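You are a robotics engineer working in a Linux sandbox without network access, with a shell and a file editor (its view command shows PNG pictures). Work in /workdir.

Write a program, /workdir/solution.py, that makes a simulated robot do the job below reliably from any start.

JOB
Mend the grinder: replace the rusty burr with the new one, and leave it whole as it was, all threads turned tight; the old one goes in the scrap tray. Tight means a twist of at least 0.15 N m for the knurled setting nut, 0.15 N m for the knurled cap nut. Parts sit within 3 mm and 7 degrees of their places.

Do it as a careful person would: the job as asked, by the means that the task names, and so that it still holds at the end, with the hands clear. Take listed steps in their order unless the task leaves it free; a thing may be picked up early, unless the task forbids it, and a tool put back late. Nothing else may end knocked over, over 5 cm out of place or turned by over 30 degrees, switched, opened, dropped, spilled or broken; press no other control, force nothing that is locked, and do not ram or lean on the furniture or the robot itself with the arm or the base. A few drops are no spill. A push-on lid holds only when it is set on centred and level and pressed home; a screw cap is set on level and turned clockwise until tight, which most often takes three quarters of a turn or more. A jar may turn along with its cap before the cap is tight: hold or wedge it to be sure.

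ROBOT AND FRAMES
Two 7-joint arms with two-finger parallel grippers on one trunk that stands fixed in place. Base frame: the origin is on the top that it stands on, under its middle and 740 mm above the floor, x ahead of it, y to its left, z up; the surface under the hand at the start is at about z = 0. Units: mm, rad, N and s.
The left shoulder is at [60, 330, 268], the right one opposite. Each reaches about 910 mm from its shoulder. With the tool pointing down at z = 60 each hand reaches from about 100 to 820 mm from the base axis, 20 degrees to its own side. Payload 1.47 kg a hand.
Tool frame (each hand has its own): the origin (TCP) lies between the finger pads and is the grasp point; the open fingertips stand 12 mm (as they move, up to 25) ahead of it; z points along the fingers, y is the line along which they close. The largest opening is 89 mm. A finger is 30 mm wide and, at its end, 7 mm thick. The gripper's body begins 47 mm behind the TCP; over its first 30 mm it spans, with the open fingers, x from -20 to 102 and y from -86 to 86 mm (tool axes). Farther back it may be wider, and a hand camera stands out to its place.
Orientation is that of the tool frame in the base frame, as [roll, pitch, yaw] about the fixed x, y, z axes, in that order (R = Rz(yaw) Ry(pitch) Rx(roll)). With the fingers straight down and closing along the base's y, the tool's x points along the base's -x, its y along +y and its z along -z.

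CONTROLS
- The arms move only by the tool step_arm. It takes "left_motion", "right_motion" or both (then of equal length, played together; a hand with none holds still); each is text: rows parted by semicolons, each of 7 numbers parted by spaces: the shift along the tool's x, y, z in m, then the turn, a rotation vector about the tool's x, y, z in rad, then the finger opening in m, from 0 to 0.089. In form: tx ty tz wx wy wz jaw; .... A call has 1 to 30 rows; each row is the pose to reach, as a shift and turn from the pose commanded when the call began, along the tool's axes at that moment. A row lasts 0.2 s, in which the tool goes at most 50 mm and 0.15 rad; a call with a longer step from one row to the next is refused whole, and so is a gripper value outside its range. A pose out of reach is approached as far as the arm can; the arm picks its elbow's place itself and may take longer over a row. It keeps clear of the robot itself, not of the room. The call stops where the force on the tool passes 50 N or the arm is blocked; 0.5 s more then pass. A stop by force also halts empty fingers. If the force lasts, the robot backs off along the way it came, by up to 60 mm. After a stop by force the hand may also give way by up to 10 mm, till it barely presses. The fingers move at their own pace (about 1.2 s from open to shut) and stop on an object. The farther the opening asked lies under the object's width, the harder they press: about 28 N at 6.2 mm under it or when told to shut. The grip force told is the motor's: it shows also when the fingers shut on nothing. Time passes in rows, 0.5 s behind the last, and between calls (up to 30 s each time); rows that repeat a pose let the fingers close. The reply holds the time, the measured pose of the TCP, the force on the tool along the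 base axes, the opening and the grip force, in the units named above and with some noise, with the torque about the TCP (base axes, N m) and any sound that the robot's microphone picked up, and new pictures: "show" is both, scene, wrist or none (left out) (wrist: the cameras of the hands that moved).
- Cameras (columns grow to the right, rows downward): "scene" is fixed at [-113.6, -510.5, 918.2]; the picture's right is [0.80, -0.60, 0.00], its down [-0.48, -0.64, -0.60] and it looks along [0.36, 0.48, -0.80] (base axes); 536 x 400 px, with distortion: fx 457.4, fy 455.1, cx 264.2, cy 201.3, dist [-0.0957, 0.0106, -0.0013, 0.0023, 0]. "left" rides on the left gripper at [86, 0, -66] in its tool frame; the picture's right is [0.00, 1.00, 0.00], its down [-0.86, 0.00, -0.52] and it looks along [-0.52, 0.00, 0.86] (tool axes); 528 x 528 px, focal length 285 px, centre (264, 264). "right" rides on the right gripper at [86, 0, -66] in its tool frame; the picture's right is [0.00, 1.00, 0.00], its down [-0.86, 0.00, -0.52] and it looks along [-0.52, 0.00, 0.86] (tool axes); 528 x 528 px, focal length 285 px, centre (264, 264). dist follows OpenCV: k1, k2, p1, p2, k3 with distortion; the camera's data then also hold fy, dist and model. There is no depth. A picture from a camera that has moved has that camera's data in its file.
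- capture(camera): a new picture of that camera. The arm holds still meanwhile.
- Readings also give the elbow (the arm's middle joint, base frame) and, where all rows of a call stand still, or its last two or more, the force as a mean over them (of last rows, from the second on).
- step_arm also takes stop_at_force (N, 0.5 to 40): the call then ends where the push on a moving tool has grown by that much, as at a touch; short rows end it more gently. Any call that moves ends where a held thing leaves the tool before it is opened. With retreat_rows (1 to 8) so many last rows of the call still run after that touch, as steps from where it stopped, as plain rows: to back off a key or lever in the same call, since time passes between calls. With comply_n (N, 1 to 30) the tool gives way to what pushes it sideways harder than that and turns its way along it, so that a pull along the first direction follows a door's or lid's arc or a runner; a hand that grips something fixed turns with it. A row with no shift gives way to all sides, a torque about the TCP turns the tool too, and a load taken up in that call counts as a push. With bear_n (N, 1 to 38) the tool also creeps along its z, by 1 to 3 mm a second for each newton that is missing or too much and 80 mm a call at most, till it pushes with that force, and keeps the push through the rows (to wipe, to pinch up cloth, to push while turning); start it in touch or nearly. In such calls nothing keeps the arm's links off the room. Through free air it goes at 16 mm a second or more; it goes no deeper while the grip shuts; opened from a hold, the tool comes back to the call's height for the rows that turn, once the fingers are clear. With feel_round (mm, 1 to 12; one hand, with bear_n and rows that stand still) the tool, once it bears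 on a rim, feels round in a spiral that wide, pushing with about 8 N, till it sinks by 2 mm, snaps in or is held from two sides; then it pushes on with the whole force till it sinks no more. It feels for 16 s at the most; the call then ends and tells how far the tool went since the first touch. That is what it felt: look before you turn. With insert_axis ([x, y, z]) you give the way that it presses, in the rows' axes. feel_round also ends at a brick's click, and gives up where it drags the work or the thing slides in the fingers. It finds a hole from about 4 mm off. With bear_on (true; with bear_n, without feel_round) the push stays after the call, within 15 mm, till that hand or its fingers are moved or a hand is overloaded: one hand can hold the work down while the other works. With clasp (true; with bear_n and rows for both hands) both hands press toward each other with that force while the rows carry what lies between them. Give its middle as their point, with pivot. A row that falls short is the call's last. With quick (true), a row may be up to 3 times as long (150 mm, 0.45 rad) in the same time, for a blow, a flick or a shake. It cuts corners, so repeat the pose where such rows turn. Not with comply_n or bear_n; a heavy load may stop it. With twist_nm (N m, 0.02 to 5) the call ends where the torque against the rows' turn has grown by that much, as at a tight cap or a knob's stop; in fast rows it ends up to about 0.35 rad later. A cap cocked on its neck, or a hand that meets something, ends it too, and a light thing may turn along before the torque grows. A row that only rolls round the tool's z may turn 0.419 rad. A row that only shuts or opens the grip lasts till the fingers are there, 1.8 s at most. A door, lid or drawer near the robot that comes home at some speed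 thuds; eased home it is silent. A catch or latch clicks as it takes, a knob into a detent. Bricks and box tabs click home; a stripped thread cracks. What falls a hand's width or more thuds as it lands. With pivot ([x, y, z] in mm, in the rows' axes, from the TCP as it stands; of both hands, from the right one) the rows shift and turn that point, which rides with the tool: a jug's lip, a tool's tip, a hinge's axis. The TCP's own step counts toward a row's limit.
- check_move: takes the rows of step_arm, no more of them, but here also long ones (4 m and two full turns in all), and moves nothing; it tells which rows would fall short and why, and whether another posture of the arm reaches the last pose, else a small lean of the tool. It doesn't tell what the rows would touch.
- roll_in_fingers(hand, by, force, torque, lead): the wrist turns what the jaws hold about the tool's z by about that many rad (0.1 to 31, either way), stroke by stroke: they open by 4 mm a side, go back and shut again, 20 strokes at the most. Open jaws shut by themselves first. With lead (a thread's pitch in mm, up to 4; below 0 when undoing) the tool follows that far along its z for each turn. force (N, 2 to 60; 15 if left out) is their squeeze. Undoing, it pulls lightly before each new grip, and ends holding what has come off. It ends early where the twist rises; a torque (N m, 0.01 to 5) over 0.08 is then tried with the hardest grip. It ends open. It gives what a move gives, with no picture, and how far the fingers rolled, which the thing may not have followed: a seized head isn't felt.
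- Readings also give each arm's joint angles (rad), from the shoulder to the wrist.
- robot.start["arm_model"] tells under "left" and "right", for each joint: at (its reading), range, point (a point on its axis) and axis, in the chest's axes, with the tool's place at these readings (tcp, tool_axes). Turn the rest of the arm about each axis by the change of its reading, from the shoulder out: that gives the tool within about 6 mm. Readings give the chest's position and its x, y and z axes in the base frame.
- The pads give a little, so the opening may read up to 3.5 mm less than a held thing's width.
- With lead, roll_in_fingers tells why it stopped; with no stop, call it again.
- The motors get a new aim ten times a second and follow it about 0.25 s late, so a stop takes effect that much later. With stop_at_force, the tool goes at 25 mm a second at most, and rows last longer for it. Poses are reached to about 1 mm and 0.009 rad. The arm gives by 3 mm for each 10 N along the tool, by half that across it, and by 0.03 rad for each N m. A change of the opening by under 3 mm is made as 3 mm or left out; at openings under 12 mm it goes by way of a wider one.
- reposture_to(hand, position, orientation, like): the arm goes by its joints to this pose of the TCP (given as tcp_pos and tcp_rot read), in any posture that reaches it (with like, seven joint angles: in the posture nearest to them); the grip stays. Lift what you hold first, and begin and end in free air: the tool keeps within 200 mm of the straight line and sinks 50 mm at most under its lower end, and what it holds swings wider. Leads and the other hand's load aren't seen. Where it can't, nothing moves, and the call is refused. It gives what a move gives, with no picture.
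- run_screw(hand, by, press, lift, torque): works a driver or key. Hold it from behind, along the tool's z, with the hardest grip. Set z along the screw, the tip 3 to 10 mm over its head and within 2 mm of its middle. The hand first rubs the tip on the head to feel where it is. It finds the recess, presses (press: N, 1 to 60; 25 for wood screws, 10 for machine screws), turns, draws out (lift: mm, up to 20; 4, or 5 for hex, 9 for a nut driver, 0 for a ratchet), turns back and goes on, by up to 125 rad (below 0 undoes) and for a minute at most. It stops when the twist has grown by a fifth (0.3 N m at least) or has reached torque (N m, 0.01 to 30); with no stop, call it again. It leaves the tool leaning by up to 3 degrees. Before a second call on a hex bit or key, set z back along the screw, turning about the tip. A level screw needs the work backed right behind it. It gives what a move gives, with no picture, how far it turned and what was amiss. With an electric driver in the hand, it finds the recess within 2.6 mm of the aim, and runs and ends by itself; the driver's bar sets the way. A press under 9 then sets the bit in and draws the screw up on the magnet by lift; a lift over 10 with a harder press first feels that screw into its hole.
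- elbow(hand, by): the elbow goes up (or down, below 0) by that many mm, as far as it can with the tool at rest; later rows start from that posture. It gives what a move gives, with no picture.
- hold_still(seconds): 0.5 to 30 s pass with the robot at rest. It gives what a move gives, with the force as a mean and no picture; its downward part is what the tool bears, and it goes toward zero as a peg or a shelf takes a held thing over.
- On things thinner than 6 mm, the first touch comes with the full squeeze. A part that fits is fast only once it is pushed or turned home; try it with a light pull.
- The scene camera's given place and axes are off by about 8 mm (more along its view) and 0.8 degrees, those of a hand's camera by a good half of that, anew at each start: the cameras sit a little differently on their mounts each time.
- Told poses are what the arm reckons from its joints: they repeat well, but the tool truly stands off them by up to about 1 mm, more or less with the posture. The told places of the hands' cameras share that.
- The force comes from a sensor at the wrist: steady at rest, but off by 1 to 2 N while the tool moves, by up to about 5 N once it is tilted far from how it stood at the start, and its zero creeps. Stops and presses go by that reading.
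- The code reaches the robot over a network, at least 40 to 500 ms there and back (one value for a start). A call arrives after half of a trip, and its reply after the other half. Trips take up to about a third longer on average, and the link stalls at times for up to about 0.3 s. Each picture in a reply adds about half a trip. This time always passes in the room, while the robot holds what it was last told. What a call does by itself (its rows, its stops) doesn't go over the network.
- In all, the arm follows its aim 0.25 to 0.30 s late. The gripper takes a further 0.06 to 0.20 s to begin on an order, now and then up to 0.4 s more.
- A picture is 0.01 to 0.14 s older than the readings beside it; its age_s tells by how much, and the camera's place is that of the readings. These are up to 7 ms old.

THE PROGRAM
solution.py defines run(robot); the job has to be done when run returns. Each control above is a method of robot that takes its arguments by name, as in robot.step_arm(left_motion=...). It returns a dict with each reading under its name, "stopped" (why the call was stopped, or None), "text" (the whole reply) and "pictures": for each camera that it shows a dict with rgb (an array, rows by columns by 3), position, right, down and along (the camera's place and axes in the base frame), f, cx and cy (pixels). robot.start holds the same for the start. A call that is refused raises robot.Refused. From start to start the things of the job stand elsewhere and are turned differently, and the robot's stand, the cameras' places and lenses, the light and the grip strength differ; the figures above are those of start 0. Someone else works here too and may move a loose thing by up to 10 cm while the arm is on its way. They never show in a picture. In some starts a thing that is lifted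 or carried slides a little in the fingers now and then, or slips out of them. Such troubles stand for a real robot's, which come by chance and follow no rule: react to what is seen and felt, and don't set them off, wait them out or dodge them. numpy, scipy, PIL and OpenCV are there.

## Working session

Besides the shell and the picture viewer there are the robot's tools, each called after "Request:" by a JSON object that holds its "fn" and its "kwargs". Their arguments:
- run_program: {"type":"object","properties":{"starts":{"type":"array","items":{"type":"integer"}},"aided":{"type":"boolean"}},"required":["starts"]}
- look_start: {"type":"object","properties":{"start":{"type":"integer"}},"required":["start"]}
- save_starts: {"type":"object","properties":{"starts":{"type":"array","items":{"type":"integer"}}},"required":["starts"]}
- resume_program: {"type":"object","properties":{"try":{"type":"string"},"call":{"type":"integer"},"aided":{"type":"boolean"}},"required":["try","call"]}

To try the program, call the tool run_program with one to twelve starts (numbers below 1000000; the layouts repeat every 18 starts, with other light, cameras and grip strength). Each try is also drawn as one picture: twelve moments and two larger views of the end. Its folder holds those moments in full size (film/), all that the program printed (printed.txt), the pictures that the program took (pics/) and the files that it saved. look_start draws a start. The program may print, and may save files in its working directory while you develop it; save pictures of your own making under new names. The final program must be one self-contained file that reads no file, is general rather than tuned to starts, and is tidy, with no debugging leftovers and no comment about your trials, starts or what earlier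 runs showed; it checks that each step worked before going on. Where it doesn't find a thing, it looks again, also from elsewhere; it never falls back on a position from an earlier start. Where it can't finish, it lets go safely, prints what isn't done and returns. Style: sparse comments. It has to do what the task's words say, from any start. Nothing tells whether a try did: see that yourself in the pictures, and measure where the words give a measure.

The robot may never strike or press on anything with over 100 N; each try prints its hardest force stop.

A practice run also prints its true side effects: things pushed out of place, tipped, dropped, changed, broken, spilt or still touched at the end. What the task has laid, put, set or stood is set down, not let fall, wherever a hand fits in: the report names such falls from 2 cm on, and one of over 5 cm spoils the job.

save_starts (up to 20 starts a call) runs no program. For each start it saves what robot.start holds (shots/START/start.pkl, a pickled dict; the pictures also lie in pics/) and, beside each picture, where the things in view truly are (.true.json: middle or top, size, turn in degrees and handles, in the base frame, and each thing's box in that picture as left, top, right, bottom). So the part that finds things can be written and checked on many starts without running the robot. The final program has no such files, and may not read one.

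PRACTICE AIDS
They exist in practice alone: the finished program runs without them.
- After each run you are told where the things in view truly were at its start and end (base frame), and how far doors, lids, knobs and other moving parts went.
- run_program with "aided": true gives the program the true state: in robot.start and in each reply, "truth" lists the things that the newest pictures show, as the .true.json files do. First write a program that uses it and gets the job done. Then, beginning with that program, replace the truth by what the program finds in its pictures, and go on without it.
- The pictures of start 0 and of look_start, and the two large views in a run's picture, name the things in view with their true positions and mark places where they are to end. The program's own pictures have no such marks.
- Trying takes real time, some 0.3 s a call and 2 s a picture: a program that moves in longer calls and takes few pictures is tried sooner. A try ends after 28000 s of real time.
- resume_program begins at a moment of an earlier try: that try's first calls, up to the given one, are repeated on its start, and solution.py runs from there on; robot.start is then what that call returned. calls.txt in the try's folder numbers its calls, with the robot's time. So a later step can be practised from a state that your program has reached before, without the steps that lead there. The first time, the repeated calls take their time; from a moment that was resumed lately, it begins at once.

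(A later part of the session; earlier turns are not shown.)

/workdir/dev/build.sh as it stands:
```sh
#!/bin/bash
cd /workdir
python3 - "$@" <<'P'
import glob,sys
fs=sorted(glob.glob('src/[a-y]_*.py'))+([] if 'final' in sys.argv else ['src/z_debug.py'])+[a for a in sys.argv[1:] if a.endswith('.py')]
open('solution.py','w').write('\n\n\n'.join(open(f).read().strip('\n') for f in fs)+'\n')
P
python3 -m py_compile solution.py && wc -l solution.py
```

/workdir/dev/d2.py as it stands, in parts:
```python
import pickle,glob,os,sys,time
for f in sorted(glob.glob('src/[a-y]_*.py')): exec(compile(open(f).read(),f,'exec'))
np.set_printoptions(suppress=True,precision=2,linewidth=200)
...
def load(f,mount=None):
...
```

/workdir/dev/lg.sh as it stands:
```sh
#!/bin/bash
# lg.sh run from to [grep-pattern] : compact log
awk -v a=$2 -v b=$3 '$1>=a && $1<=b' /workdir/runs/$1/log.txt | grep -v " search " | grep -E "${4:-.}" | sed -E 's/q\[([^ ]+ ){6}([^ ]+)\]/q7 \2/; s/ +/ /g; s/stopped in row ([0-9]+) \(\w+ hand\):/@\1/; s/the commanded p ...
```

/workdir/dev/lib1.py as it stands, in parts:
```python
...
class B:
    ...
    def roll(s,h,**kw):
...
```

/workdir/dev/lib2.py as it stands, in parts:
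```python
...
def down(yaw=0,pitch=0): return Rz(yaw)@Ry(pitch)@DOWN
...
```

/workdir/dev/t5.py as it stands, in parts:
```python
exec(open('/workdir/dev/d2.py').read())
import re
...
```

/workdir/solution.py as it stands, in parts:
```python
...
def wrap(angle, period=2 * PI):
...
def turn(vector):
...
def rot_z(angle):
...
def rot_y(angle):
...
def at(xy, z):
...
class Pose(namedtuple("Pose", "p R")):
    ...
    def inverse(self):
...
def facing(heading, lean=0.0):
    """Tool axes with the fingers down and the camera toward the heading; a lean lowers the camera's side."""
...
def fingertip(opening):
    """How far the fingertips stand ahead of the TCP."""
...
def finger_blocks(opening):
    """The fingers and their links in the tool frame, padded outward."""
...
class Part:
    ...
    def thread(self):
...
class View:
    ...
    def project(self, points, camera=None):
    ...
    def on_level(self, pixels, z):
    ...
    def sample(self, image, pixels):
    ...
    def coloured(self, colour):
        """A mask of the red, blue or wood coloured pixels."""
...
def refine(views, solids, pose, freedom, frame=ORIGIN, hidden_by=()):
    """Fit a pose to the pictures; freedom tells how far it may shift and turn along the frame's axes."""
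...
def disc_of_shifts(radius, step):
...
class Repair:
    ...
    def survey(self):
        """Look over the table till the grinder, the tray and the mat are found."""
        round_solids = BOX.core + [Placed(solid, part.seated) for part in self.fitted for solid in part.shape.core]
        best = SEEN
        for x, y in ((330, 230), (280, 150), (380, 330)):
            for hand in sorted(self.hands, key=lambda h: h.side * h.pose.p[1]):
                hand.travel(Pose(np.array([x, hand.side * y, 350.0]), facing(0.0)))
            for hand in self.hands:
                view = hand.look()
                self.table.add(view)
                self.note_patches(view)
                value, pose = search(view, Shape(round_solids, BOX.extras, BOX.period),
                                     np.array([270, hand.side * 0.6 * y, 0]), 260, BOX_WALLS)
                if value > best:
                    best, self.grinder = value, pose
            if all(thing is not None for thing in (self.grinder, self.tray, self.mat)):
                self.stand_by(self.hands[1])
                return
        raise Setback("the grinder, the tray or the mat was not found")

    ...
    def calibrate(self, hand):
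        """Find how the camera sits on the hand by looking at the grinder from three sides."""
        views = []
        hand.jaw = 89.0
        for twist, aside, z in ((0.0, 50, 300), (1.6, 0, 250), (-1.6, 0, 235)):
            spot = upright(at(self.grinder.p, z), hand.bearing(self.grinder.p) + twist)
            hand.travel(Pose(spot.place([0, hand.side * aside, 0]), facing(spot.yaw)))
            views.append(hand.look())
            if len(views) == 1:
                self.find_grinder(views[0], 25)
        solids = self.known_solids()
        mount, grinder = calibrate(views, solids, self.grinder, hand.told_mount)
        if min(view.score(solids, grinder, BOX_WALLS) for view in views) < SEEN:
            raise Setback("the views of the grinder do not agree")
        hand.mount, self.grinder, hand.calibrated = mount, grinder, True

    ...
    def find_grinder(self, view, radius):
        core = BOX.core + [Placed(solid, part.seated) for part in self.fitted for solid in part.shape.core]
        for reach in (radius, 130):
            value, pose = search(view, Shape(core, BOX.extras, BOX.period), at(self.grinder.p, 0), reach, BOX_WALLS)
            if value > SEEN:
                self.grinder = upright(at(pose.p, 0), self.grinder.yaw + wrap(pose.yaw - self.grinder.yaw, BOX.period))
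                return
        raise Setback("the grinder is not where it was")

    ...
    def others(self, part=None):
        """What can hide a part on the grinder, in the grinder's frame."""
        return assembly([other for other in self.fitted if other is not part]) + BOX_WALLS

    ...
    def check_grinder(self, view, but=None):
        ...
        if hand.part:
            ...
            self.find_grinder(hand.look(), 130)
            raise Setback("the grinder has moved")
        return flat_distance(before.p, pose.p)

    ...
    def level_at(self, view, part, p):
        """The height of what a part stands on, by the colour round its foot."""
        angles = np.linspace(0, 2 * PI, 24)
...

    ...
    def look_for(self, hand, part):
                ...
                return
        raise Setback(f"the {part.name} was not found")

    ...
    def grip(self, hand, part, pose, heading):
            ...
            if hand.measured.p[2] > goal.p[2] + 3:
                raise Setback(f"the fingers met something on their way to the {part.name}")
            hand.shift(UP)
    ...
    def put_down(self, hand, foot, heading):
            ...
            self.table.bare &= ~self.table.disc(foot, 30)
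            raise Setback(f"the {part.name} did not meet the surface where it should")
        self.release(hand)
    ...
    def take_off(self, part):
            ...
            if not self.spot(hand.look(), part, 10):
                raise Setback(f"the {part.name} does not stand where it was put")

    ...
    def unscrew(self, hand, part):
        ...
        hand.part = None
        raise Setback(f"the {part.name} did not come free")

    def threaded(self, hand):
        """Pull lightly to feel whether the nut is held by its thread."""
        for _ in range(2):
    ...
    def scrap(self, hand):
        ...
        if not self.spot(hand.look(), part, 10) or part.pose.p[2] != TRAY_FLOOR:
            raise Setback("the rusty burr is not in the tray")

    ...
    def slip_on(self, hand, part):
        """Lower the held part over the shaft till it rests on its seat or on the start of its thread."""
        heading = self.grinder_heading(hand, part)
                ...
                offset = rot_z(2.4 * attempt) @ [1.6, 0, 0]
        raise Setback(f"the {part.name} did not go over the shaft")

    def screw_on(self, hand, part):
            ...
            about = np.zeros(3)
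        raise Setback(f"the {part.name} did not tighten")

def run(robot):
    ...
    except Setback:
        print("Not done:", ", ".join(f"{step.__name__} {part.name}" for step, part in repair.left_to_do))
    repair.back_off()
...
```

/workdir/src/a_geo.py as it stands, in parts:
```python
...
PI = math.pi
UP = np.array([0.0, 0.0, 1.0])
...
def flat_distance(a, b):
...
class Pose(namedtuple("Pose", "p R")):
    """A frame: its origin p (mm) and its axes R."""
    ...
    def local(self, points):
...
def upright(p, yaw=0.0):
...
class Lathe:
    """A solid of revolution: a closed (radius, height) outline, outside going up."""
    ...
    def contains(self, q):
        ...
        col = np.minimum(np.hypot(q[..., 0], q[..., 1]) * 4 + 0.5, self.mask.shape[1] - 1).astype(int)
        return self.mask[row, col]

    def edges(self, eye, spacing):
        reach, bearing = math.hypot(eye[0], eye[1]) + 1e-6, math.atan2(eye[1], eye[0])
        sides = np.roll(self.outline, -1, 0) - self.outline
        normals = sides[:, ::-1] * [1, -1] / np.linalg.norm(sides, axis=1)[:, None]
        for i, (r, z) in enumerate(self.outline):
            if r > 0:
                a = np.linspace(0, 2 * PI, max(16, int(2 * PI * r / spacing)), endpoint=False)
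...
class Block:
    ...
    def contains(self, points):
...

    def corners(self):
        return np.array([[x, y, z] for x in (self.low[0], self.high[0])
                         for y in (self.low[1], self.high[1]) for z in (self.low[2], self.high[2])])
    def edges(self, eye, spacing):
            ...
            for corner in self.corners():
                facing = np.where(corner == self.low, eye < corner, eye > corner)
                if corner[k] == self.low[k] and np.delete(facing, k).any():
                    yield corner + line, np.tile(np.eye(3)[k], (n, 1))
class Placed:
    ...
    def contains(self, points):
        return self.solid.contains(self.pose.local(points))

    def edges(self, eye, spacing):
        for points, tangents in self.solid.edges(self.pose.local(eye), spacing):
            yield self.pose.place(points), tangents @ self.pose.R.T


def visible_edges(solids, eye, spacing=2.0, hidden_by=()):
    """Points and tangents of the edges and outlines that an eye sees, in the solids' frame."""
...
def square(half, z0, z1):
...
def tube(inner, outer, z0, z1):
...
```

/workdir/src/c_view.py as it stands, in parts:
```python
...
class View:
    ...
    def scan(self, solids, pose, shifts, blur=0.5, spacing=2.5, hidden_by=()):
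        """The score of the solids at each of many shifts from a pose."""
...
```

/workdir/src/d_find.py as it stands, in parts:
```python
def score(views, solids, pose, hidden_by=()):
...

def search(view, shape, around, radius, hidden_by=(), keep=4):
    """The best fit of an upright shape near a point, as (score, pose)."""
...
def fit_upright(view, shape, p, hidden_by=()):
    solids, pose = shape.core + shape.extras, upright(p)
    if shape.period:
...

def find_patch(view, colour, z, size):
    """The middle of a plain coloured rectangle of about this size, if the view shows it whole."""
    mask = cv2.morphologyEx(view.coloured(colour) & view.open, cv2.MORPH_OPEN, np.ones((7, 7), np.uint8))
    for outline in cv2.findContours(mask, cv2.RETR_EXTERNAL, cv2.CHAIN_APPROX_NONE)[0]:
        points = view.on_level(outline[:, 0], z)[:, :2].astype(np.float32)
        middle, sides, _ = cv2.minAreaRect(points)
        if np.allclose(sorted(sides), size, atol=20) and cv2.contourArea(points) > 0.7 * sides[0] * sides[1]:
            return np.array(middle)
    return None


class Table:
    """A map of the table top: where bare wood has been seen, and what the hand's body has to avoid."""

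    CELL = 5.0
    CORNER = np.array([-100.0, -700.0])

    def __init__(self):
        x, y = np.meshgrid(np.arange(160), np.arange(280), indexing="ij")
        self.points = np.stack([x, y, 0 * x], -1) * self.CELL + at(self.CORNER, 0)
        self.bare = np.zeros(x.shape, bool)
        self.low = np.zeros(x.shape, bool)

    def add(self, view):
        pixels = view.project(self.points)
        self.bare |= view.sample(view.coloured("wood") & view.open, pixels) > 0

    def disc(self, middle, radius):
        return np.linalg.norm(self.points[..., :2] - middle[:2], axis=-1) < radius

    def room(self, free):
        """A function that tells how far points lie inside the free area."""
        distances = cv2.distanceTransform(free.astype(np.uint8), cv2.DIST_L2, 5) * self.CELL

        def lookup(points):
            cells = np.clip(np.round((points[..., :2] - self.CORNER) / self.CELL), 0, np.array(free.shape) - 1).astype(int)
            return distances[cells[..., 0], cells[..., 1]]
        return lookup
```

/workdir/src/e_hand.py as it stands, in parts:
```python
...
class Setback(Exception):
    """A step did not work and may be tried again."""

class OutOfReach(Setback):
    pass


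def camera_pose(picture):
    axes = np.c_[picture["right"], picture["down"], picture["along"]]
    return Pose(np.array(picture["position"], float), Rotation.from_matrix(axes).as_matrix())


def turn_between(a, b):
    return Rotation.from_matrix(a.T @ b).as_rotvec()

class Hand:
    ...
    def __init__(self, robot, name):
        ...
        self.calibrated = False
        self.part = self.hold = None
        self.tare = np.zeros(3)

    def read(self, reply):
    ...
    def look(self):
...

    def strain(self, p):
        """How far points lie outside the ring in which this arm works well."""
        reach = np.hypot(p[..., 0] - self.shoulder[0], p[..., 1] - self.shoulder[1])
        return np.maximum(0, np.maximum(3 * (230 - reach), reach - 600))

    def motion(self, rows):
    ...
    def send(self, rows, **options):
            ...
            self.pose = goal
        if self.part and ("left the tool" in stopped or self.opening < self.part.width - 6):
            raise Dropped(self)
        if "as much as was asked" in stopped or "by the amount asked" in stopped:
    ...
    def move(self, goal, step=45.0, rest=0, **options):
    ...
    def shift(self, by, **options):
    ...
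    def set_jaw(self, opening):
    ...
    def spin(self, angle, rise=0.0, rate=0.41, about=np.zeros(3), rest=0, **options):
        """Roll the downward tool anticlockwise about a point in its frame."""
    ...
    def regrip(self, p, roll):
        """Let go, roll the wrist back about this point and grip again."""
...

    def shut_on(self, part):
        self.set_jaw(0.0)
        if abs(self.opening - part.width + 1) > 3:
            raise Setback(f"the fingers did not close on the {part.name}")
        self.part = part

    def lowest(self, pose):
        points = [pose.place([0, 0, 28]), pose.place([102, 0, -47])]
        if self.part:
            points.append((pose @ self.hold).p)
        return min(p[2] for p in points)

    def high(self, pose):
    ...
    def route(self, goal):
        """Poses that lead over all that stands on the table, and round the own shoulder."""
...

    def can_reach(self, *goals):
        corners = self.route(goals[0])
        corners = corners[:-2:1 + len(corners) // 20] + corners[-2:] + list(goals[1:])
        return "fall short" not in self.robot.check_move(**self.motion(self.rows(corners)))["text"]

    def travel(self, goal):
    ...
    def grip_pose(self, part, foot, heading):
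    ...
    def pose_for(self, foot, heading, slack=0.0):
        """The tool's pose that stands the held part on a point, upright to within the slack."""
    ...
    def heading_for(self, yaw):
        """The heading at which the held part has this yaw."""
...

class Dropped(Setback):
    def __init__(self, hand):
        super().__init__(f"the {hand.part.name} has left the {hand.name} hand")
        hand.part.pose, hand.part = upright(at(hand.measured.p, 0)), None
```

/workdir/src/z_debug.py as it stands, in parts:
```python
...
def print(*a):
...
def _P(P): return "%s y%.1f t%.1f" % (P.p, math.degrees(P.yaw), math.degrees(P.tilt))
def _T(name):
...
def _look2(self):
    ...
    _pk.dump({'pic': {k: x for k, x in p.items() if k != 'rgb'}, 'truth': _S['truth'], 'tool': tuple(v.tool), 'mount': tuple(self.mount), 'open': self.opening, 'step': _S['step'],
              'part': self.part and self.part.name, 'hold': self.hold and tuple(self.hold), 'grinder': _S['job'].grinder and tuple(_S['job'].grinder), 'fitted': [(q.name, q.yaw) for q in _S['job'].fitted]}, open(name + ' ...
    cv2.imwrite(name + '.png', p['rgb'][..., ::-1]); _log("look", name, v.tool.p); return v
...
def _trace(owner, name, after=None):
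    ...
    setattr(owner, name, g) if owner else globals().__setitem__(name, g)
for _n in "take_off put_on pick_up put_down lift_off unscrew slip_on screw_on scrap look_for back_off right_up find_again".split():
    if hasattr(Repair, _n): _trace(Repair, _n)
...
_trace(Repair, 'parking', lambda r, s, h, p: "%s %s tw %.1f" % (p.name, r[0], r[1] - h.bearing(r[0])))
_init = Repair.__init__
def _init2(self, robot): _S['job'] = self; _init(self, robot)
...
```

```bash
cd /workdir && n=$(grep -m1 "slip_on hopper" runs/011_start0/log.txt | awk '{print $1}'); dev/lg.sh 011_start0 $((n-8)) $((n+34)) . 150; echo; n=$(grep -m1 "slip_on setting" runs/011_start13/log.txt | awk '{print $1}'); dev/lg.sh 011_start13 $n $((n+16)) . 150
```

```text
 243 513.1 mv r 1 [0. 0. 0.] 0.00 -> [169.8,-125.1,234.1] q7 0.75 F [-0.5 0.1 0.3] Tz 0.01 o 43.6 
 244 514.7 mv r 4 [0. 0. 0.] 1.25 -> [169.8,-125.2,233.9] q7 1.76 F [-0.4 -0.1 0.7] Tz 0.01 o 43.6 
 245 517.4 mv r 10 [-32.9 -192.2 111.3] -0.00 -> [169.3,70.2,122.6] q7 1.50 F [-0.5 0.2 0.6] Tz 0.01 o 43.6 
 246 517.4 look 042_r [169.3 70.2 122.6]
 246 517.4 spot hopper True [171. 70.6 0. ] y170.4 t0.0 TRUE[[169,70] y-10.0 t0 z[0,67]]
 247 519.8 mv r 4 [1.7 -1. -0. ] 0.00 -> [171,71.1,122.6] q7 1.49 F [-0.5 0.1 0.4] Tz 0.01 o 43.6 
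 248 522.5 mv r 10 [0.1 0.1 45.1] 0.00 -> [171.5,70.8,77.1] q7 1.33 F [-0.5 0.3 0.6] Tz 0.01 o 43.6 
 249 524.5 mv r 3 [0. 0. 0.] 0.00 -> [171.4,70.8,77.2] q7 1.33 F [-0.6 -0.2 0.7] Tz -0.02 o 24.0 
 250 525.7 mv r 2 [-0. -0. -15.] 0.00 -> [171.4,70.7,92.7] q7 1.39 F [-0.4 0.1 -1. ] Tz 0.0 o 24.0 
 250 525.7 == slip_on hopper
 252 527.7 mv r 5 [-0.4 -0.1 -190.8] 0.00 -> [170.2,70.4,282.6] q7 1.67 F [-0.3 0.2 -1. ] Tz 0.01 o 24.0 
 253 529.3 mv r 4 [0. 0. 0.] -1.28 -> [170.1,70.2,282.9] q7 0.51 F [-0.6 0. -0.9] Tz 0.01 o 24.0 
 254 531.7 mv r 8 [-174.6 86.2 -0.3] -0.00 -> [170,-124.4,283] q7 0.61 F [-0.5 -0.9 -0.8] Tz 0.01 o 24.0 
 255 531.7 look 043_r [170. -124.4 283. ]
 255 531.7 check_hold hopper hold [-0.1 -0. 75.2] 0.72 world [169.9 -124.5 207.8] y-116.9 t0.1 TRUE[[169,-126] y63.0 t0 z[206,273]]
 255 531.7 check_grinder moved 0.1 [170. -124.4 0. ] y63.4 t0.0 box 0.58 TRUE[[170,-125] y-117.0 t0 z[0,181]]
 256 534.8 mv r 5 [0.2 0.1 73. ] -0.00 -> [169.5,-124.3,210.5] q7 0.62 F [-0.2 0.3 -1.4] Tz 0.01 o 24.0 
 257 537.9 mv r 20 [-0. 0. 59.] 0.00 -> [170.1,-123.5,181.2] q7 0.62 F [0.5 0. -1.3] Tz 0.01 o 24.0 @12 touch
 258 538.9 mv r 1 [0. -0. -3.] 0.00 -> [169.7,-124.3,184.5] q7 0.61 F [0.2 0.6 -1.2] Tz 0.01 o 24.0 
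 259 540.5 mv r 4 [0.1 1.1 0.1] 0.00 -> [170.5,-124.8,184.5] q7 0.61 F [-0.5 0.9 -0.7] Tz 0.0 o 24.0 
 260 542.9 mv r 12 [-0. 0. 33.1] 0.00 -> [171.2,-123.8,166.2] q7 0.61 F [-0.3 1.8 -1.7] Tz 0.01 o 24.0 @9 touch
 261 543.9 mv r 1 [0. -0. -3.] 0.00 -> [170.9,-123.9,169.5] q7 0.61 F [0.1 3. -1.8] Tz 0.01 o 24.0 
 262 545.5 mv r 4 [1. -0.1 0. ] 0.00 -> [170.9,-123.9,169.1] q7 0.61 F [-0.4 0.5 -0.9] Tz 0.01 o 24.0 
 263 547.6 mv r 7 [-0. 0. 18.1] 0.00 -> [171.4,-123.2,157.1] q7 0.60 F [-0.2 0. 0.9] Tz 0.0 o 24.0 @7 touch
 264 548.5 mv r 1 [0. -0. -3.] 0.00 -> [170.8,-123.8,159.8] q7 0.60 F [-0.8 0.5 -0.9] Tz 0.01 o 24.0 
 265 550.1 mv r 4 [-2.3 0.1 -0.1] 0.00 -> [170.5,-124.4,160.9] q7 0.60 F [-1. 5.9 -1.8] Tz 0.01 o 24.0 
 266 551.5 mv r 3 [-0. 0. 8.9] 0.00 -> [171.2,-124.1,159] q7 0.60 F [0.4 3.2 -1.7] Tz 0.0 o 24.0 @3 touch
 267 552.5 mv r 1 [0. -0. -3.] 0.00 -> [170.2,-124.5,161.8] q7 0.60 F [-0.4 5.6 -2.4] Tz 0.01 o 24.0 
 268 554.0 mv r 4 [-0.6 0.8 -0. ] 0.00 -> [170.5,-124.9,162] q7 0.59 F [-2. 7. -1.5] Tz 0.01 o 24.0 
 269 555.4 mv r 4 [-0. 0. 10.8] 0.00 -> [170.9,-124.3,161.1] q7 0.59 F [-1.7 5.5 -1.4] Tz 0.01 o 24.0 @3 touch
 270 556.3 mv r 1 [0. -0. -3.] 0.00 -> [170.9,-124.8,163.9] q7 0.59 F [-0.4 5.6 -2.5] Tz 0.0 o 24.0 
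 271 557.9 mv r 4 [1. -2.9 -0. ] 0.00 -> [170.2,-123.9,164.1] q7 0.60 F [3.8 1.8 -1.6] Tz 0.01 o 24.0 
 272 559.2 mv r 5 [-0. 0. 12.9] 0.00 -> [170,-123.7,163] q7 0.59 F [2.1 2.1 -1.6] Tz 0.01 o 24.0 @3 touch
 273 560.1 mv r 1 [0. -0. -3.] 0.00 -> [170,-123.3,165.2] q7 0.59 F [3.7 2.1 -2.6] Tz 0.01 o 24.0 
 274 561.7 mv r 4 [-0.2 -1. -0. ] 0.00 -> [169.6,-123.7,165.7] q7 0.59 F [5.3 2.4 -2.9] Tz 0.02 o 24.0 
 275 563.0 mv r 5 [-0. 0. 14.8] 0.00 -> [169.8,-123.4,165.3] q7 0.59 F [4.2 1.4 -1.9] Tz 0.02 o 24.0 @3 touch
 276 563.9 mv r 1 [0. -0. -3.] 0.00 -> [169.6,-123.9,168.1] q7 0.59 F [5.5 2. -2.7] Tz 0.02 o 24.0 
 277 565.5 mv r 4 [2.4 1.2 -0. ] 0.00 -> [169.9,-122.6,168.3] q7 0.59 F [0.9 -0.5 -1.1] Tz 0.02 o 24.0 
 278 567.4 mv r 6 [-0. -0. 17.1] 0.00 -> [170,-122.2,157.7] q7 0.59 F [-0.3 0. -0.8] Tz 0.01 o 24.0 @6 touch
 279 568.4 mv r 1 [0. 0. -3.] 0.00 -> [170,-123,160.5] q7 0.59 F [0. -0.2 -1.4] Tz 0.02 o 24.0 
 280 569.9 mv r 4 [-0.1 -1.1 -0. ] -0.00 -> [170,-122.6,160.4] q7 0.59 F [2.1 -1.6 -0.5] Tz 0.02 o 24.0 
 281 571.5 mv r 4 [-0. 0. 9.5] 0.00 -> [170,-122.5,157] q7 0.58 F [1.9 -2.8 0.8] Tz 0.03 o 24.0 @4 touch
 282 572.4 mv r 1 [0. -0. -3.] 0.00 -> [169.8,-122.4,159.3] q7 0.58 F [3.6 -1. -2.5] Tz 0.03 o 24.0 
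 283 574.0 mv r 4 [-1. 0.3 0. ] 0.00 -> [170.1,-122.7,159.8] q7 0.58 F [4.7 0.2 -2.2] Tz 0.03 o 24.0 
 284 575.4 mv r 3 [-0. 0. 8.8] 0.00 -> [169.8,-122.9,157.2] q7 0.58 F [1.7 0.8 0.3] Tz 0.02 o 24.0 @3 touch

 280 560.1 mv r 2 [-0. -0. -15.] 0.00 -> [148.8,-50.3,41.4] q7 1.37 F [0.4 -0.5 -0.4] Tz 0.0 o 32.0 
 280 560.1 == slip_on setting nut
 282 561.9 mv r 5 [-0.2 -0.1 -192.1] 0.00 -> [149,-49.7,234.6] q7 1.32 F [0.5 -0.4 -0.4] Tz -0.01 o 32.0 
 283 563.4 mv r 4 [0. 0. 0.] -1.56 -> [148.9,-49.2,234.3] q7 -0.05 F [0.4 -0.5 -0.7] Tz -0.01 o 32.0 
 284 565.7 mv r 8 [176.7 -16.6 0.9] -0.00 -> [177,125.7,232.7] q7 0.01 F [0.6 -0.4 -0.5] Tz -0.01 o 32.0 
 285 565.7 look 046_r [177. 125.7 232.7]
 285 565.7 check_hold setting nut hold [1.7 0.2 24.9] 0.58 world [177.7 127.3 207.8] y89.4 t0.4 TRUE[[177,127] y-77.0 t0 z[205,216]]
 285 565.7 check_grinder moved 0.3 [177.7 125.8 0. ] y56.1 t0.0 box 0.81 TRUE[[177,126] y-34.0 t0 z[0,181]]
 286 568.7 mv r 7 [0. 0. 0.] -2.81 -> [177.2,126.2,232.8] q7 -2.80 F [0.5 -0.7 -0.7] Tz 0.0 o 32.0 
 287 570.2 mv r 4 [-2.2 -0.4 23.2] 0.00 -> [179,127.2,209.8] q7 -2.81 F [0.7 -0.4 -0.7] Tz -0.01 o 32.0 
 288 573.1 mv r 11 [-0. 0. 33.] 0.00 -> [178.5,127.3,183.1] q7 -2.80 F [0.5 -0.7 0.7] Tz 0.0 o 32.0 @11 touch
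 289 574.0 mv r 1 [0. -0. -3.] 0.00 -> [178.5,127.4,186.3] q7 -2.80 F [0.5 -0.7 0.1] Tz 0.0 o 32.0 
 290 575.5 mv r 4 [-0.9 -1.4 0. ] 0.00 -> [179.4,127.1,185.9] q7 -2.80 F [0.6 -0.6 -0.5] Tz 0.0 o 32.0 
 291 576.8 mv r 4 [-0. 0. 9.2] 0.00 -> [179.8,127.8,183.2] q7 -2.80 F [0.1 -0.6 0.7] Tz -0.01 o 31.5 @4 touch
 292 577.7 mv r 1 [0. -0. -3.] 0.00 -> [180.8,126.8,186] q7 -2.80 F [0.3 0. -0.7] Tz -0.01 o 31.5 
 293 579.2 mv r 4 [0.5 2.9 -0. ] 0.00 -> [177.8,128.3,186.5] q7 -2.79 F [1.2 -0.3 -0.5] Tz 0.0 o 31.5 
 294 580.6 mv r 4 [-0. 0. 9.3] 0.00 -> [178.3,127.5,183.3] q7 -2.79 F [1.1 -1.4 0.8] Tz 0.0 o 31.3 @4 touch
 295 581.5 mv r 1 [0. -0. -3.] 0.00 -> [177.1,128.2,186.2] q7 -2.79 F [1.2 -1. -0.6] Tz 0.0 o 31.3 
 296 583.0 mv r 4 [0.8 -0.6 -0. ] -0.00 -> [178.3,127.5,186.1] q7 -2.80 F [0.5 -0.7 -0.3] Tz 0.0 o 31.3 
```

```bash
cd /workdir && python3 - <<'P'
import json,glob
for s in range(18):
    T={}
    for f in glob.glob(f'shots/{s}/**/*.true.json',recursive=True):
        d=json.load(open(f))
        for t in (d if isinstance(d,list) else d.get('things',d.get('truth'))): T[t['name']]=t
    g=lambda n,k='yaw': T.get(n,{}).get(k)
    print(s,g('hand grinder','centre')[:2],[g(n) for n in ('hand grinder','brass hopper','grinder crank')],g('new burr','centre')[:2],end=' | ')
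print(list(T)); print(T['grinder crank']); print(T.get('scrap tray'))
P
```

```text
0 [170.0, -125.0] [-117.0, -117.0, -117.0] [265.0, -378.0] | 1 [305.0, 129.0] [-125.0, -125.0, -125.0] [315.0, -178.0] | 2 [179.0, -140.0] [-138.0, -138.0, -138.0] [265.0, -378.0] | 3 [200.0, -173.0] [-32.0, -32.0, -32.0] [265.0, -378.0] | 4 [200.0, 82.0] [-110.0, -110.0, -110.0] [265.0, -178.0] | 5 [352.0, 159.0] [-72.0, -72.0, -72.0] [265.0, -178.0] | 6 [178.0, -128.0] [-111.0, -111.0, -111.0] [265.0, -378.0] | 7 [261.0, 95.0] [-66.0, -66.0, -66.0] [265.0, -178.0] | 8 [194.0, -77.0] [-84.0, -84.0, -84.0] [215.0, -428.0] | 9 [215.0, 86.0] [-161.0, -161.0, -161.0] [265.0, -178.0] | 10 [356.0, 129.0] [-93.0, -93.0, -93.0] [315.0, -228.0] | 11 [159.0, 29.0] [-59.0, -59.0, -59.0] [265.0, -228.0] | 12 [204.0, 32.0] [-103.0, -103.0, -103.0] [265.0, -278.0] | 13 [177.0, 126.0] [-34.0, -34.0, -34.0] [215.0, -178.0] | 14 [243.0, -184.0] [-117.0, -117.0, -117.0] [315.0, -428.0] | 15 [191.0, -144.0] [-160.0, -160.0, -160.0] [265.0, -378.0] | 16 [225.0, -205.0] [-65.0, -65.0, -65.0] [265.0, -378.0] | 17 [256.0, -217.0] [-17.0, -17.0, -17.0] [215.0, -428.0] | ['hand grinder', 'new burr', 'spacer sleeve', 'brass hopper', 'grinder crank', 'knurled setting nut', 'knurled cap nut', 'rusty burr', 'mill scrap', 'leaflet', 'hand grinder drawer', 'spares mat']
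{'name': 'grinder crank', 'centre': [291.0, -228.0, 175.0], 'size': [96.0, 24.0, 35.0], 'yaw': -17.0, 'tilt': 0, 'foot_top_z': [158.0, 193.0], 'box': [67, 109, 105, 210]}
None
```

```bash
cd /workdir && cp -r src dev/src_011 && python3 - <<'P'
import re
def sub(f,a,b,n=1):
    s=open(f).read(); assert a in s,(f,a); open(f,'w').write(s.replace(a,b,n))
f='src/a_geo.py'
sub(f,'''        return self.mask[row, col]
''','''        return self.mask[row, col]

    def cloud(self, spacing):
        for a, b in zip(self.outline, np.roll(self.outline, -1, 0)):
            for r, z in np.linspace(a, b, int(np.linalg.norm(b - a) / spacing) + 1, endpoint=False):
                t = np.linspace(0, 2 * PI, int(2 * PI * r / spacing) + 1, endpoint=False)
                yield np.c_[r * np.cos(t), r * np.sin(t), z + 0 * t]
''')
sub(f,'''    def corners(self):
''','''    def cloud(self, spacing):
        axes = [np.linspace(a, b, int((b - a) / spacing) + 2) for a, b in zip(self.low, self.high)]
        grid = np.stack(np.meshgrid(*axes), -1).reshape(-1, 3)
        yield grid[((grid == self.low) | (grid == self.high)).any(axis=1)]

    def corners(self):
''')
sub(f,'''        return self.solid.contains(self.pose.local(points))
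''','''        return self.solid.contains(self.pose.local(points))

    def cloud(self, spacing):
        return map(self.pose.place, self.solid.cloud(spacing))
''')
sub(f,'''def visible_edges(''','''def cloud(solids, spacing=4.0):
    """Points on the surfaces of the solids."""
    return np.vstack([points for solid in solids for points in solid.cloud(spacing)])


def visible_edges(''')
sub(f,'''                facing = np.where(corner == self.low, eye < corner, eye > corner)
                if corner[k] == self.low[k] and np.delete(facing, k).any():''','''                fronts = np.where(corner == self.low, eye < corner, eye > corner)
                if corner[k] == self.low[k] and np.delete(fronts, k).any():''')
P
cat > src/b_parts.py <<'E'
# ---------------------------------------------------------------- the grinder and its parts

@dataclass(eq=False)
class Shape:
    core: list                  # solids round the z axis
    extras: tuple = ()
    period: float = 0.0         # the turn after which it looks the same; 0 if it is round
    rests: tuple = ()           # the turns by which it can lie fallen over
    waist: tuple = (0, 0, 0)    # where it is taken then
    girth: float = 45.0         # and with which opening

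    @property
    def solids(self):
        return [*self.core, *self.extras]


BOX = Shape([tube(21.7, 28.6, 80, 93.5),
             Lathe([(0, 80), (5.1, 80), (5.1, 155.7), (4.2, 156.5), (4.2, 179.6), (2.9, 181), (0, 181)])],
            (square(59.7, 0, 9), square(55.7, 72, 80)), PI / 2)
BOX_WALLS = [square(51, 0, 80)]
BOX_TOP, SHAFT_TOP, CLEAR_HEIGHT = 80.0, 181.0, 206.0
TRAY_FLOOR, MAT_TOP = 4.0, 6.0
TRAY = [Block([-65, -55, 0], [65, 55, TRAY_FLOOR])] + [Block(low, high) for s in (-63, 63) for low, high in (
    ([s - 2, -55, 0], [s + 2, 55, 26]), ([-65, s * 53 / 63 - 2, 0], [65, s * 53 / 63 + 2, 26]))]
MAT = [square(55, 0, MAT_TOP)]

SIDE, OVER = (0, PI / 2, 0), (0, PI, 0)
BURR = Shape([Lathe([(5.5, 0), (18.1, 0), (10.9, 20), (10.8, 34), (6.5, 34), (5.5, 32.5)])],
             rests=((0, 1.8, 0), OVER), waist=(0, 0, 35.5), girth=52)
SLEEVE = Shape([tube(6.4, 9.5, 0, 16)], rests=(SIDE,), waist=(0, 0, 8), girth=38)
HOPPER = Shape([Lathe([(30, 0), (34, 0), (34, 13.5), (50, 50), (46.6, 50), (30, 13.5)]), tube(6.4, 11.8, 50, 67)],
               (Block([-48.7, -5, 50], [48.7, 5, 54.6]),), PI, ((0, 1.26, 0), (0, 2.75, 0), OVER), (0, 0, 2), 89)
SETTING_NUT = Shape([tube(5.8, 16, 0, 11)], rests=(SIDE,), waist=(0, 0, 5.5), girth=50)
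KNOB = Lathe([(0, 4), (5.5, 4), (12.3, 23.5), (10.7, 31.6), (6.6, 35), (0, 35)])
CRANK = Shape([tube(4.8, 11, 0, 12)], (Block([10, -6, 0.5], [77, 6, 4.2]), Placed(KNOB, upright([72, 0, 0]))),
              2 * PI, ((1.5, 0, 0), (-1.5, 0, 0)), (72, 0, 25))
CAP_NUT = Shape([Lathe([(4.8, 0), (13.1, 0), (13.1, 13), (11.5, 16), (8, 18.7), (3.5, 19.7), (0, 20), (0, 13), (4.8, 13)])],
                rests=(SIDE, OVER), waist=(0, 0, 7))


@dataclass(eq=False)
class Part:
    name: str
    shape: Shape
    seat: float             # height of its foot in the whole grinder
    radius: float
    width: float            # between the fingers
    tip: float              # height of the fingertips over its foot
    lean: float = 0.0       # of the tool, so that the shaft passes the palm
    pitch: float = 0.0
    yaw: float = 0.0        # as it stands on the grinder
    home_yaw: float = None  # as it stood there at first
    pose: Pose = None       # where it was last seen loose
    lost: bool = False

    def __post_init__(self):
        self.solids = self.shape.solids
        self.points = cloud(self.solids)
        self.thread = 6 * self.pitch

    @property
    def seated(self):
        return upright(self.seat * UP, self.yaw)


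def grinder_parts():
    return [Part("rusty burr", BURR, 80, 18, 21.5, 22, lean=0.44),
            Part("spacer sleeve", SLEEVE, 114, 9.5, 19, 2.5),
            Part("hopper", HOPPER, 80, 50, 24, 52),
            Part("setting nut", SETTING_NUT, 147, 16, 32, 1.8, pitch=1.5),
            Part("crank", CRANK, 158, 11, 22, 2.0),
            Part("cap nut", CAP_NUT, 170, 13, 26, 2.0, pitch=1.25)]


def stack(parts):
    """The round solids of the grinder with these parts on it."""
    return BOX.core + [Placed(solid, part.seated) for part in parts for solid in part.shape.core]


def assembly(parts):
    return BOX.solids + [Placed(solid, part.seated) for part in parts for solid in part.solids]
E
python3 - <<'P'
exec(open('/workdir/dev/d2.py').read().replace("glob.glob('src/[a-y]_*.py')","glob.glob('src/[a-d]_*.py')"))
# scores of parts present / absent on the shaft
parts=grinder_parts(); N={p.name:p for p in parts}; N['new burr']=replace(parts[0],name='new burr')
import collections
res=collections.defaultdict(list)
for f in sorted(glob.glob('runs/011_start*/0*.pkl')):
    d=pickle.load(open(f,'rb'))
    if d['grinder'] is None or d['part']: continue
    G=Pose(*d['grinder']); t=Pose(*d['tool'])
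    if flat_distance(t.p,G.p)>20 or not 225<t.p[2]<240 or not d['step']: continue
    v=load(f); fit=[]
    for n,y in d['fitted']: N[n].yaw=y; fit.append(N[n])
    order=[N['rusty burr']]+parts[1:]
    for p,present in ([(fit[-1],1)] if fit else [])+([(order[len(fit)],0)] if len(fit)<6 else []):
        oth=assembly([q for q in fit if q is not p])+BOX_WALLS
        hs=np.arange(p.seat-1,SHAFT_TOP+1-(50 if p.shape is HOPPER else 0),0.5)
        sc=np.concatenate([v.scan(p.shape.core,G@upright(h[0]*UP),np.outer(h-h[0],UP),spacing=1.5,hidden_by=[Placed(s,upright(-h[0]*UP)) for s in oth]) for h in np.array_split(hs,1+len(hs)//24)])
        res[(p.name.split()[-1] if 'burr' in p.name else p.name,present)].append("%.2f@%.0f"%(sc.max(),hs[sc.argmax()]))
for k in sorted(res): print(k,' '.join(res[k]))
P
```

```text
('burr', 0) 0.23@107 0.12@83
('burr', 1) 0.52@80 0.55@82 0.57@80 0.69@80 0.57@80 0.73@82 0.53@80
('cap nut', 0) 0.03@174 0.09@169 0.09@169 0.13@173 0.08@174 0.09@169 0.19@169 0.12@172 0.10@174 0.09@172 0.19@169 0.07@172 0.09@174 0.08@172 0.13@169 0.07@172 0.09@173 0.06@172 0.16@169 0.09@172 0.07@174 0.08@172 0.16@169 0.08@174 0.13@169
('cap nut', 1) 0.68@170 0.70@170 0.73@170 0.74@170
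('crank', 0) 0.18@158 0.17@157 0.22@158 0.22@158 0.27@158 0.25@157
('crank', 1) 0.75@158 0.74@159 0.76@158 0.69@157 0.72@158 0.30@162 0.37@162 0.40@160 0.71@158 0.27@161 0.41@164 0.44@160 0.72@158 0.32@158 0.41@162 0.41@160 0.71@158 0.31@161 0.41@162 0.44@160 0.67@158 0.25@162 0.41@163 0.40@159 0.66@159
('hopper', 0) 0.14@90 0.20@90 0.20@92 0.19@94 0.16@90 0.14@92 0.19@94 0.17@90
('hopper', 1) 0.76@80 0.78@80 0.75@82 0.79@80 0.73@82 0.78@81
('setting nut', 0) 0.14@166 0.10@162 0.11@166 0.14@166 0.09@166 0.09@164
('setting nut', 1) 0.79@148 0.74@148 0.69@148 0.81@148 0.70@147 0.76@147
('spacer sleeve', 0) 0.11@144 -0.00@176 0.10@168 0.00@167 0.22@175 -0.01@124 0.02@172
('spacer sleeve', 1) 0.66@113 0.54@113 0.67@114 0.62@114 0.12@156 0.65@113 0.68@116 0.63@113
```

```bash
cd /workdir && python3 - <<'P'
def sub(f,a,b,n=1):
    s=open(f).read(); assert a in s,(f,a); open(f,'w').write(s.replace(a,b,n))
f='src/d_find.py'
s=open(f).read()
s=s[s.index('def search('):s.index('def find_patch(')]
s=s.replace("solids, pose = shape.core + shape.extras, upright(p)","solids, pose = shape.solids, upright(p)")
s+='''def find_patch(view, colour, z, size):
    """The pose of a plain coloured rectangle of about this size, if the view shows it whole."""
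    mask = cv2.morphologyEx(view.coloured(colour) & view.open, cv2.MORPH_OPEN, np.ones((7, 7), np.uint8))
    for outline in cv2.findContours(mask, cv2.RETR_EXTERNAL, cv2.CHAIN_APPROX_NONE)[0]:
        points = view.on_level(outline[:, 0], z)[:, :2].astype(np.float32)
        middle, sides, angle = cv2.minAreaRect(points)
        if np.allclose(sorted(sides), size, atol=20) and cv2.contourArea(points) > 0.7 * sides[0] * sides[1]:
            return upright(at(middle, 0), math.radians(angle + 90 * (sides[1] > sides[0])))
    return None


def outline_of(part):
    """The solids by which a part is known however it is turned about its own axis."""
    return part.solids if part.shape is CRANK else part.shape.core


def middle_of(part, pose):
    """The point on the ground under the middle of a part."""
    points = pose.place(part.points)
    return at((points.min(axis=0) + points.max(axis=0)) / 2, points[:, 2].min())


def rest_poses(part):
    """The ways in which a part can rest on the origin, in one list for each side that may be down."""
    for rest in ((0, 0, 0), *part.shape.rests):
        pose = Pose(np.zeros(3), turn(rest))
        pose = Pose(-middle_of(part, pose), pose.R)
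        is_round = abs(pose.R[2, 2]) > 0.999 and part.shape is not CRANK
        yield [upright(np.zeros(3), yaw) @ pose for yaw in np.arange(0, 2 * PI, 7 if is_round else 3.6 / np.ptp(part.points))]


def guesses(view, part, places, hidden_by=()):
    """The best fits, as (score, pose), of a part that rests in any way on any of these places."""
    solids, found = outline_of(part), []
    tiles = np.unique(view.project(places) // 100, axis=0, return_inverse=True)[1].ravel()
    for tile in np.unique(tiles):
        group = places[tiles == tile]
        middle = group.mean(axis=0)
        blur = max(1.0, round(1.2 * view.f / np.linalg.norm(middle - view.camera.p) * 2) / 2)
        for poses in rest_poses(part):
            scores = np.array([view.scan(solids, upright(middle) @ pose, group - middle, blur, 3.0) for pose in poses])
            k, i = np.unravel_index(scores.argmax(), scores.shape)
            found.append((scores[k, i], upright(group[i]) @ poses[k]))
    found.sort(key=lambda fit: -fit[0])
    return sorted((settle([view], part, pose, 0.5, hidden_by) for _, pose in found[:6]), key=lambda fit: -fit[0])


def settle(views, part, pose, rise, hidden_by=()):
    """Refine the pose of a part that rests anyhow; gives (score, pose)."""
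    solids, middle = outline_of(part), part.points.mean(axis=0)
    centred = [Placed(solid, upright(-middle)) for solid in solids]
    pose = pose @ upright(middle)
    for _ in range(2):
        pose = refine(views, centred, pose, [3, 3, rise, 0.03 * rise, 0.03 * rise, 0.15], hidden_by=hidden_by)
    return np.mean([view.score(centred, pose, hidden_by) for view in views]), pose @ upright(-middle)


class Table:
    """A map of the table top that tells where bare wood has been seen."""

    CELL = 5.0
    CORNER = np.array([-100.0, -800.0])

    def __init__(self):
        x, y = np.meshgrid(np.arange(180), np.arange(320), indexing="ij")
        self.points = np.stack([x, y, 0 * x], -1) * self.CELL + at(self.CORNER, 0)
        self.bare = np.zeros(x.shape, bool)

    def cells(self, points):
        index = np.clip(np.round((points[..., :2] - self.CORNER) / self.CELL), 0, np.array(self.bare.shape) - 1).astype(int)
        return index[..., 0], index[..., 1]

    def add(self, view):
        self.bare |= view.sample(view.coloured("wood") & view.open, view.project(self.points)) > 0

    def disc(self, middle, radius):
        return np.linalg.norm(self.points[..., :2] - middle[:2], axis=-1) < radius

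    def crowding(self, known):
        """A measure of how much points run into, or come near, these clouds of points and whatever is not bare."""
        depth = cv2.distanceTransform((~self.bare).astype(np.uint8), cv2.DIST_L2, 5) * self.CELL
        heights = np.minimum(np.where(depth > self.CELL, 20 + 3 * depth, 0), 270).astype(np.float32)
        for points in known:
            np.maximum.at(heights, self.cells(points), points[:, 2])
        near, wide = (cv2.dilate(heights, cv2.getStructuringElement(cv2.MORPH_ELLIPSE, (n, n))) for n in (3, 11))

        def measure(points):
            cells, z = self.cells(points), np.maximum(points[:, 2], MAT_TOP)
            into, by = np.clip(near[cells] - z, 0, 15), np.clip(wide[cells] * 1.15 - 1 - z, 0, 15)
            return 10 * into.max() + 10 * math.sqrt(into.sum()) + 2 * math.sqrt(by.sum())
        return measure
'''
open(f,'w').write(s)

f='src/e_hand.py'
sub(f,'''class OutOfReach(Setback):
    pass
''','''class OutOfReach(Setback):
    pass


class Missing(Setback):
    pass


WRIST = np.array([0, 0, -247.0])
BODY = cloud([Block([-20, -86, -77], [102, 86, -47]), Block([-45, -50, -280], [45, 50, -90])], 14)
''')
sub(f,'''        self.part = self.hold = None
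''','''        self.part = self.hold = self.gripped = None
''')
sub(f,'''    def strain(self, p):
        """How far points lie outside the ring in which this arm works well."""
        reach = np.hypot(p[..., 0] - self.shoulder[0], p[..., 1] - self.shoulder[1])
        return np.maximum(0, np.maximum(3 * (230 - reach), reach - 600))
''','''    def strain(self, wrist):
        """How far places for the wrist lie outside the range in which this arm works well."""
        span = np.linalg.norm(wrist - self.shoulder, axis=-1)
        return np.maximum(0, np.maximum(2 * (300 - span), 5 * (span - 640)))

    def points(self, opening):
        """Points on the hand and on what it holds, in the tool frame."""
        held = [self.hold.place(self.part.points[::3])] if self.part else []
        return np.vstack([BODY, cloud(finger_blocks(opening), 9), *held])
''')
sub(f,'''self.opening < self.part.width - 6):
            raise Dropped(self)''','''self.opening < self.gripped - 7):
            part, self.part = self.part, None
            part.pose, part.lost = upright(at(self.held.p, 0)), True
            raise Setback(f"the {part.name} has left the {self.name} hand")''')
s=open(f).read(); s=s[:s.index('\n\nclass Dropped')]; open(f,'w').write(s)
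sub(f,'''    def shut_on(self, part):
        self.set_jaw(0.0)
        if abs(self.opening - part.width + 1) > 3:
            raise Setback(f"the fingers did not close on the {part.name}")
        self.part = part

    def lowest(self, pose):
        points = [pose.place([0, 0, 28]), pose.place([102, 0, -47])]
        if self.part:
            points.append((pose @ self.hold).p)
        return min(p[2] for p in points)
''','''    def shut_on(self, part, anyhow=False):
        self.set_jaw(0.0)
        if self.opening < part.width - 4 or (self.opening > part.width + 2 and not anyhow):
            raise Setback(f"the fingers did not close on the {part.name}")
        self.part, self.gripped = part, self.opening

    def let_go(self, room=18.0):
        part, self.part = self.part, None
        part.pose = self.held
        self.set_jaw(min(89.0, self.gripped + room))

    def lowest(self, pose):
        return pose.place(self.points(18.0))[:, 2].min()
''')
sub(f,'''    def can_reach(self, *goals):
        corners = self.route(goals[0])
        corners = corners[:-2:1 + len(corners) // 20] + corners[-2:] + list(goals[1:])
''','''    def can_reach(self, goal):
        corners = self.route(goal)
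        corners = corners[:-2:1 + len(corners) // 20] + corners[-2:]
''')
P
cat > src/f_job.py <<'E'
# ---------------------------------------------------------------- the scene

SEEN = 0.4
TIGHT = 0.3


class Bench:
    """What stands where, and how the hands find it and find room."""

    def __init__(self, robot):
        self.hands = [Hand(robot, "left"), Hand(robot, "right")]
        self.hand, self.shunned = self.hands[0], None
        self.parts = grinder_parts()
        self.old_burr, _, self.hopper, _, self.crank, self.cap = self.parts
        self.new_burr = replace(self.old_burr, name="new burr")
        self.fitted = list(self.parts)
        self.table = Table()
        self.grinder = self.tray = self.mat = None

    def stand_by(self, hand):
        hand.travel(Pose(np.array([280, hand.side * 500, 350.0]), facing(0.0)))

    def use_hand(self, *places):
        """The hand that best reaches the grinder and these places, with the other one out of its way."""
        wrists = np.array([at(self.grinder.p, 480)] + [at(p, 280) for p in places])
        hand = min(self.hands, key=lambda h: h.strain(wrists).sum() - 50 * h.side + 1000 * (h is self.shunned))
        if hand is not self.hand:
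            self.stand_by(self.hand)
            self.hand = hand
        if not hand.calibrated:
            self.calibrate(hand)
        return hand

    def look_down(self, hand, p, z, twist=0.0):
        hand.travel(Pose(at(p, z), facing(hand.bearing(p) + twist)))
        return hand.look()

    def survey(self):
        """Look over the table till the grinder, the tray and the mat are found."""
        best = SEEN
        for x, y in ((330, 230), (280, 150), (380, 330)):
            for hand in sorted(self.hands, key=lambda h: h.side * h.pose.p[1]):
                hand.travel(Pose(np.array([x, hand.side * y, 350.0]), facing(0.0)))
            for hand in self.hands:
                view = hand.look()
                self.note_table(view)
                value, pose = search(view, replace(BOX, core=stack(self.fitted)),
                                     np.array([270, hand.side * 0.6 * y, 0]), 260, BOX_WALLS)
                if value > best:
                    best, self.grinder = value, pose
            if all(thing is not None for thing in (self.grinder, self.tray, self.mat)):
                self.stand_by(self.hands[1])
                return
        raise Setback("the grinder, the tray or the mat was not found")

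    def note_table(self, view):
        self.table.add(view)
        self.tray = find_patch(view, "red", 26, (110, 130)) or self.tray
        self.mat = find_patch(view, "blue", MAT_TOP, (110, 110)) or self.mat

    def calibrate(self, hand):
        """Find how the camera sits on the hand by looking at the grinder from three sides."""
        hand.jaw = 89.0
        aside = upright(self.grinder.p, hand.bearing(self.grinder.p)).place([0, hand.side * 50, 0])
        views = [self.look_down(hand, aside, 300)]
        self.find_grinder(views[0], 25)
        views += [self.look_down(hand, self.grinder.p, z, twist) for twist, z in ((1.6, 250), (-1.6, 235))]
        solids = [*stack(self.fitted), *BOX.extras]
        mount, grinder = calibrate(views, solids, self.grinder, hand.told_mount)
        if min(view.score(solids, grinder, BOX_WALLS) for view in views) < SEEN:
            raise Setback("the views of the grinder do not agree")
        hand.mount, self.grinder, hand.calibrated = mount, grinder, True
        for view in views:
            self.table.add(view)

    def find_grinder(self, view, radius):
        for reach in (radius, 130):
            value, pose = search(view, replace(BOX, core=stack(self.fitted)), at(self.grinder.p, 0), reach, BOX_WALLS)
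            if value > SEEN:
                self.grinder = upright(at(pose.p, 0), self.grinder.yaw + wrap(pose.yaw - self.grinder.yaw, BOX.period))
                return
        raise Setback("the grinder is not where it was")

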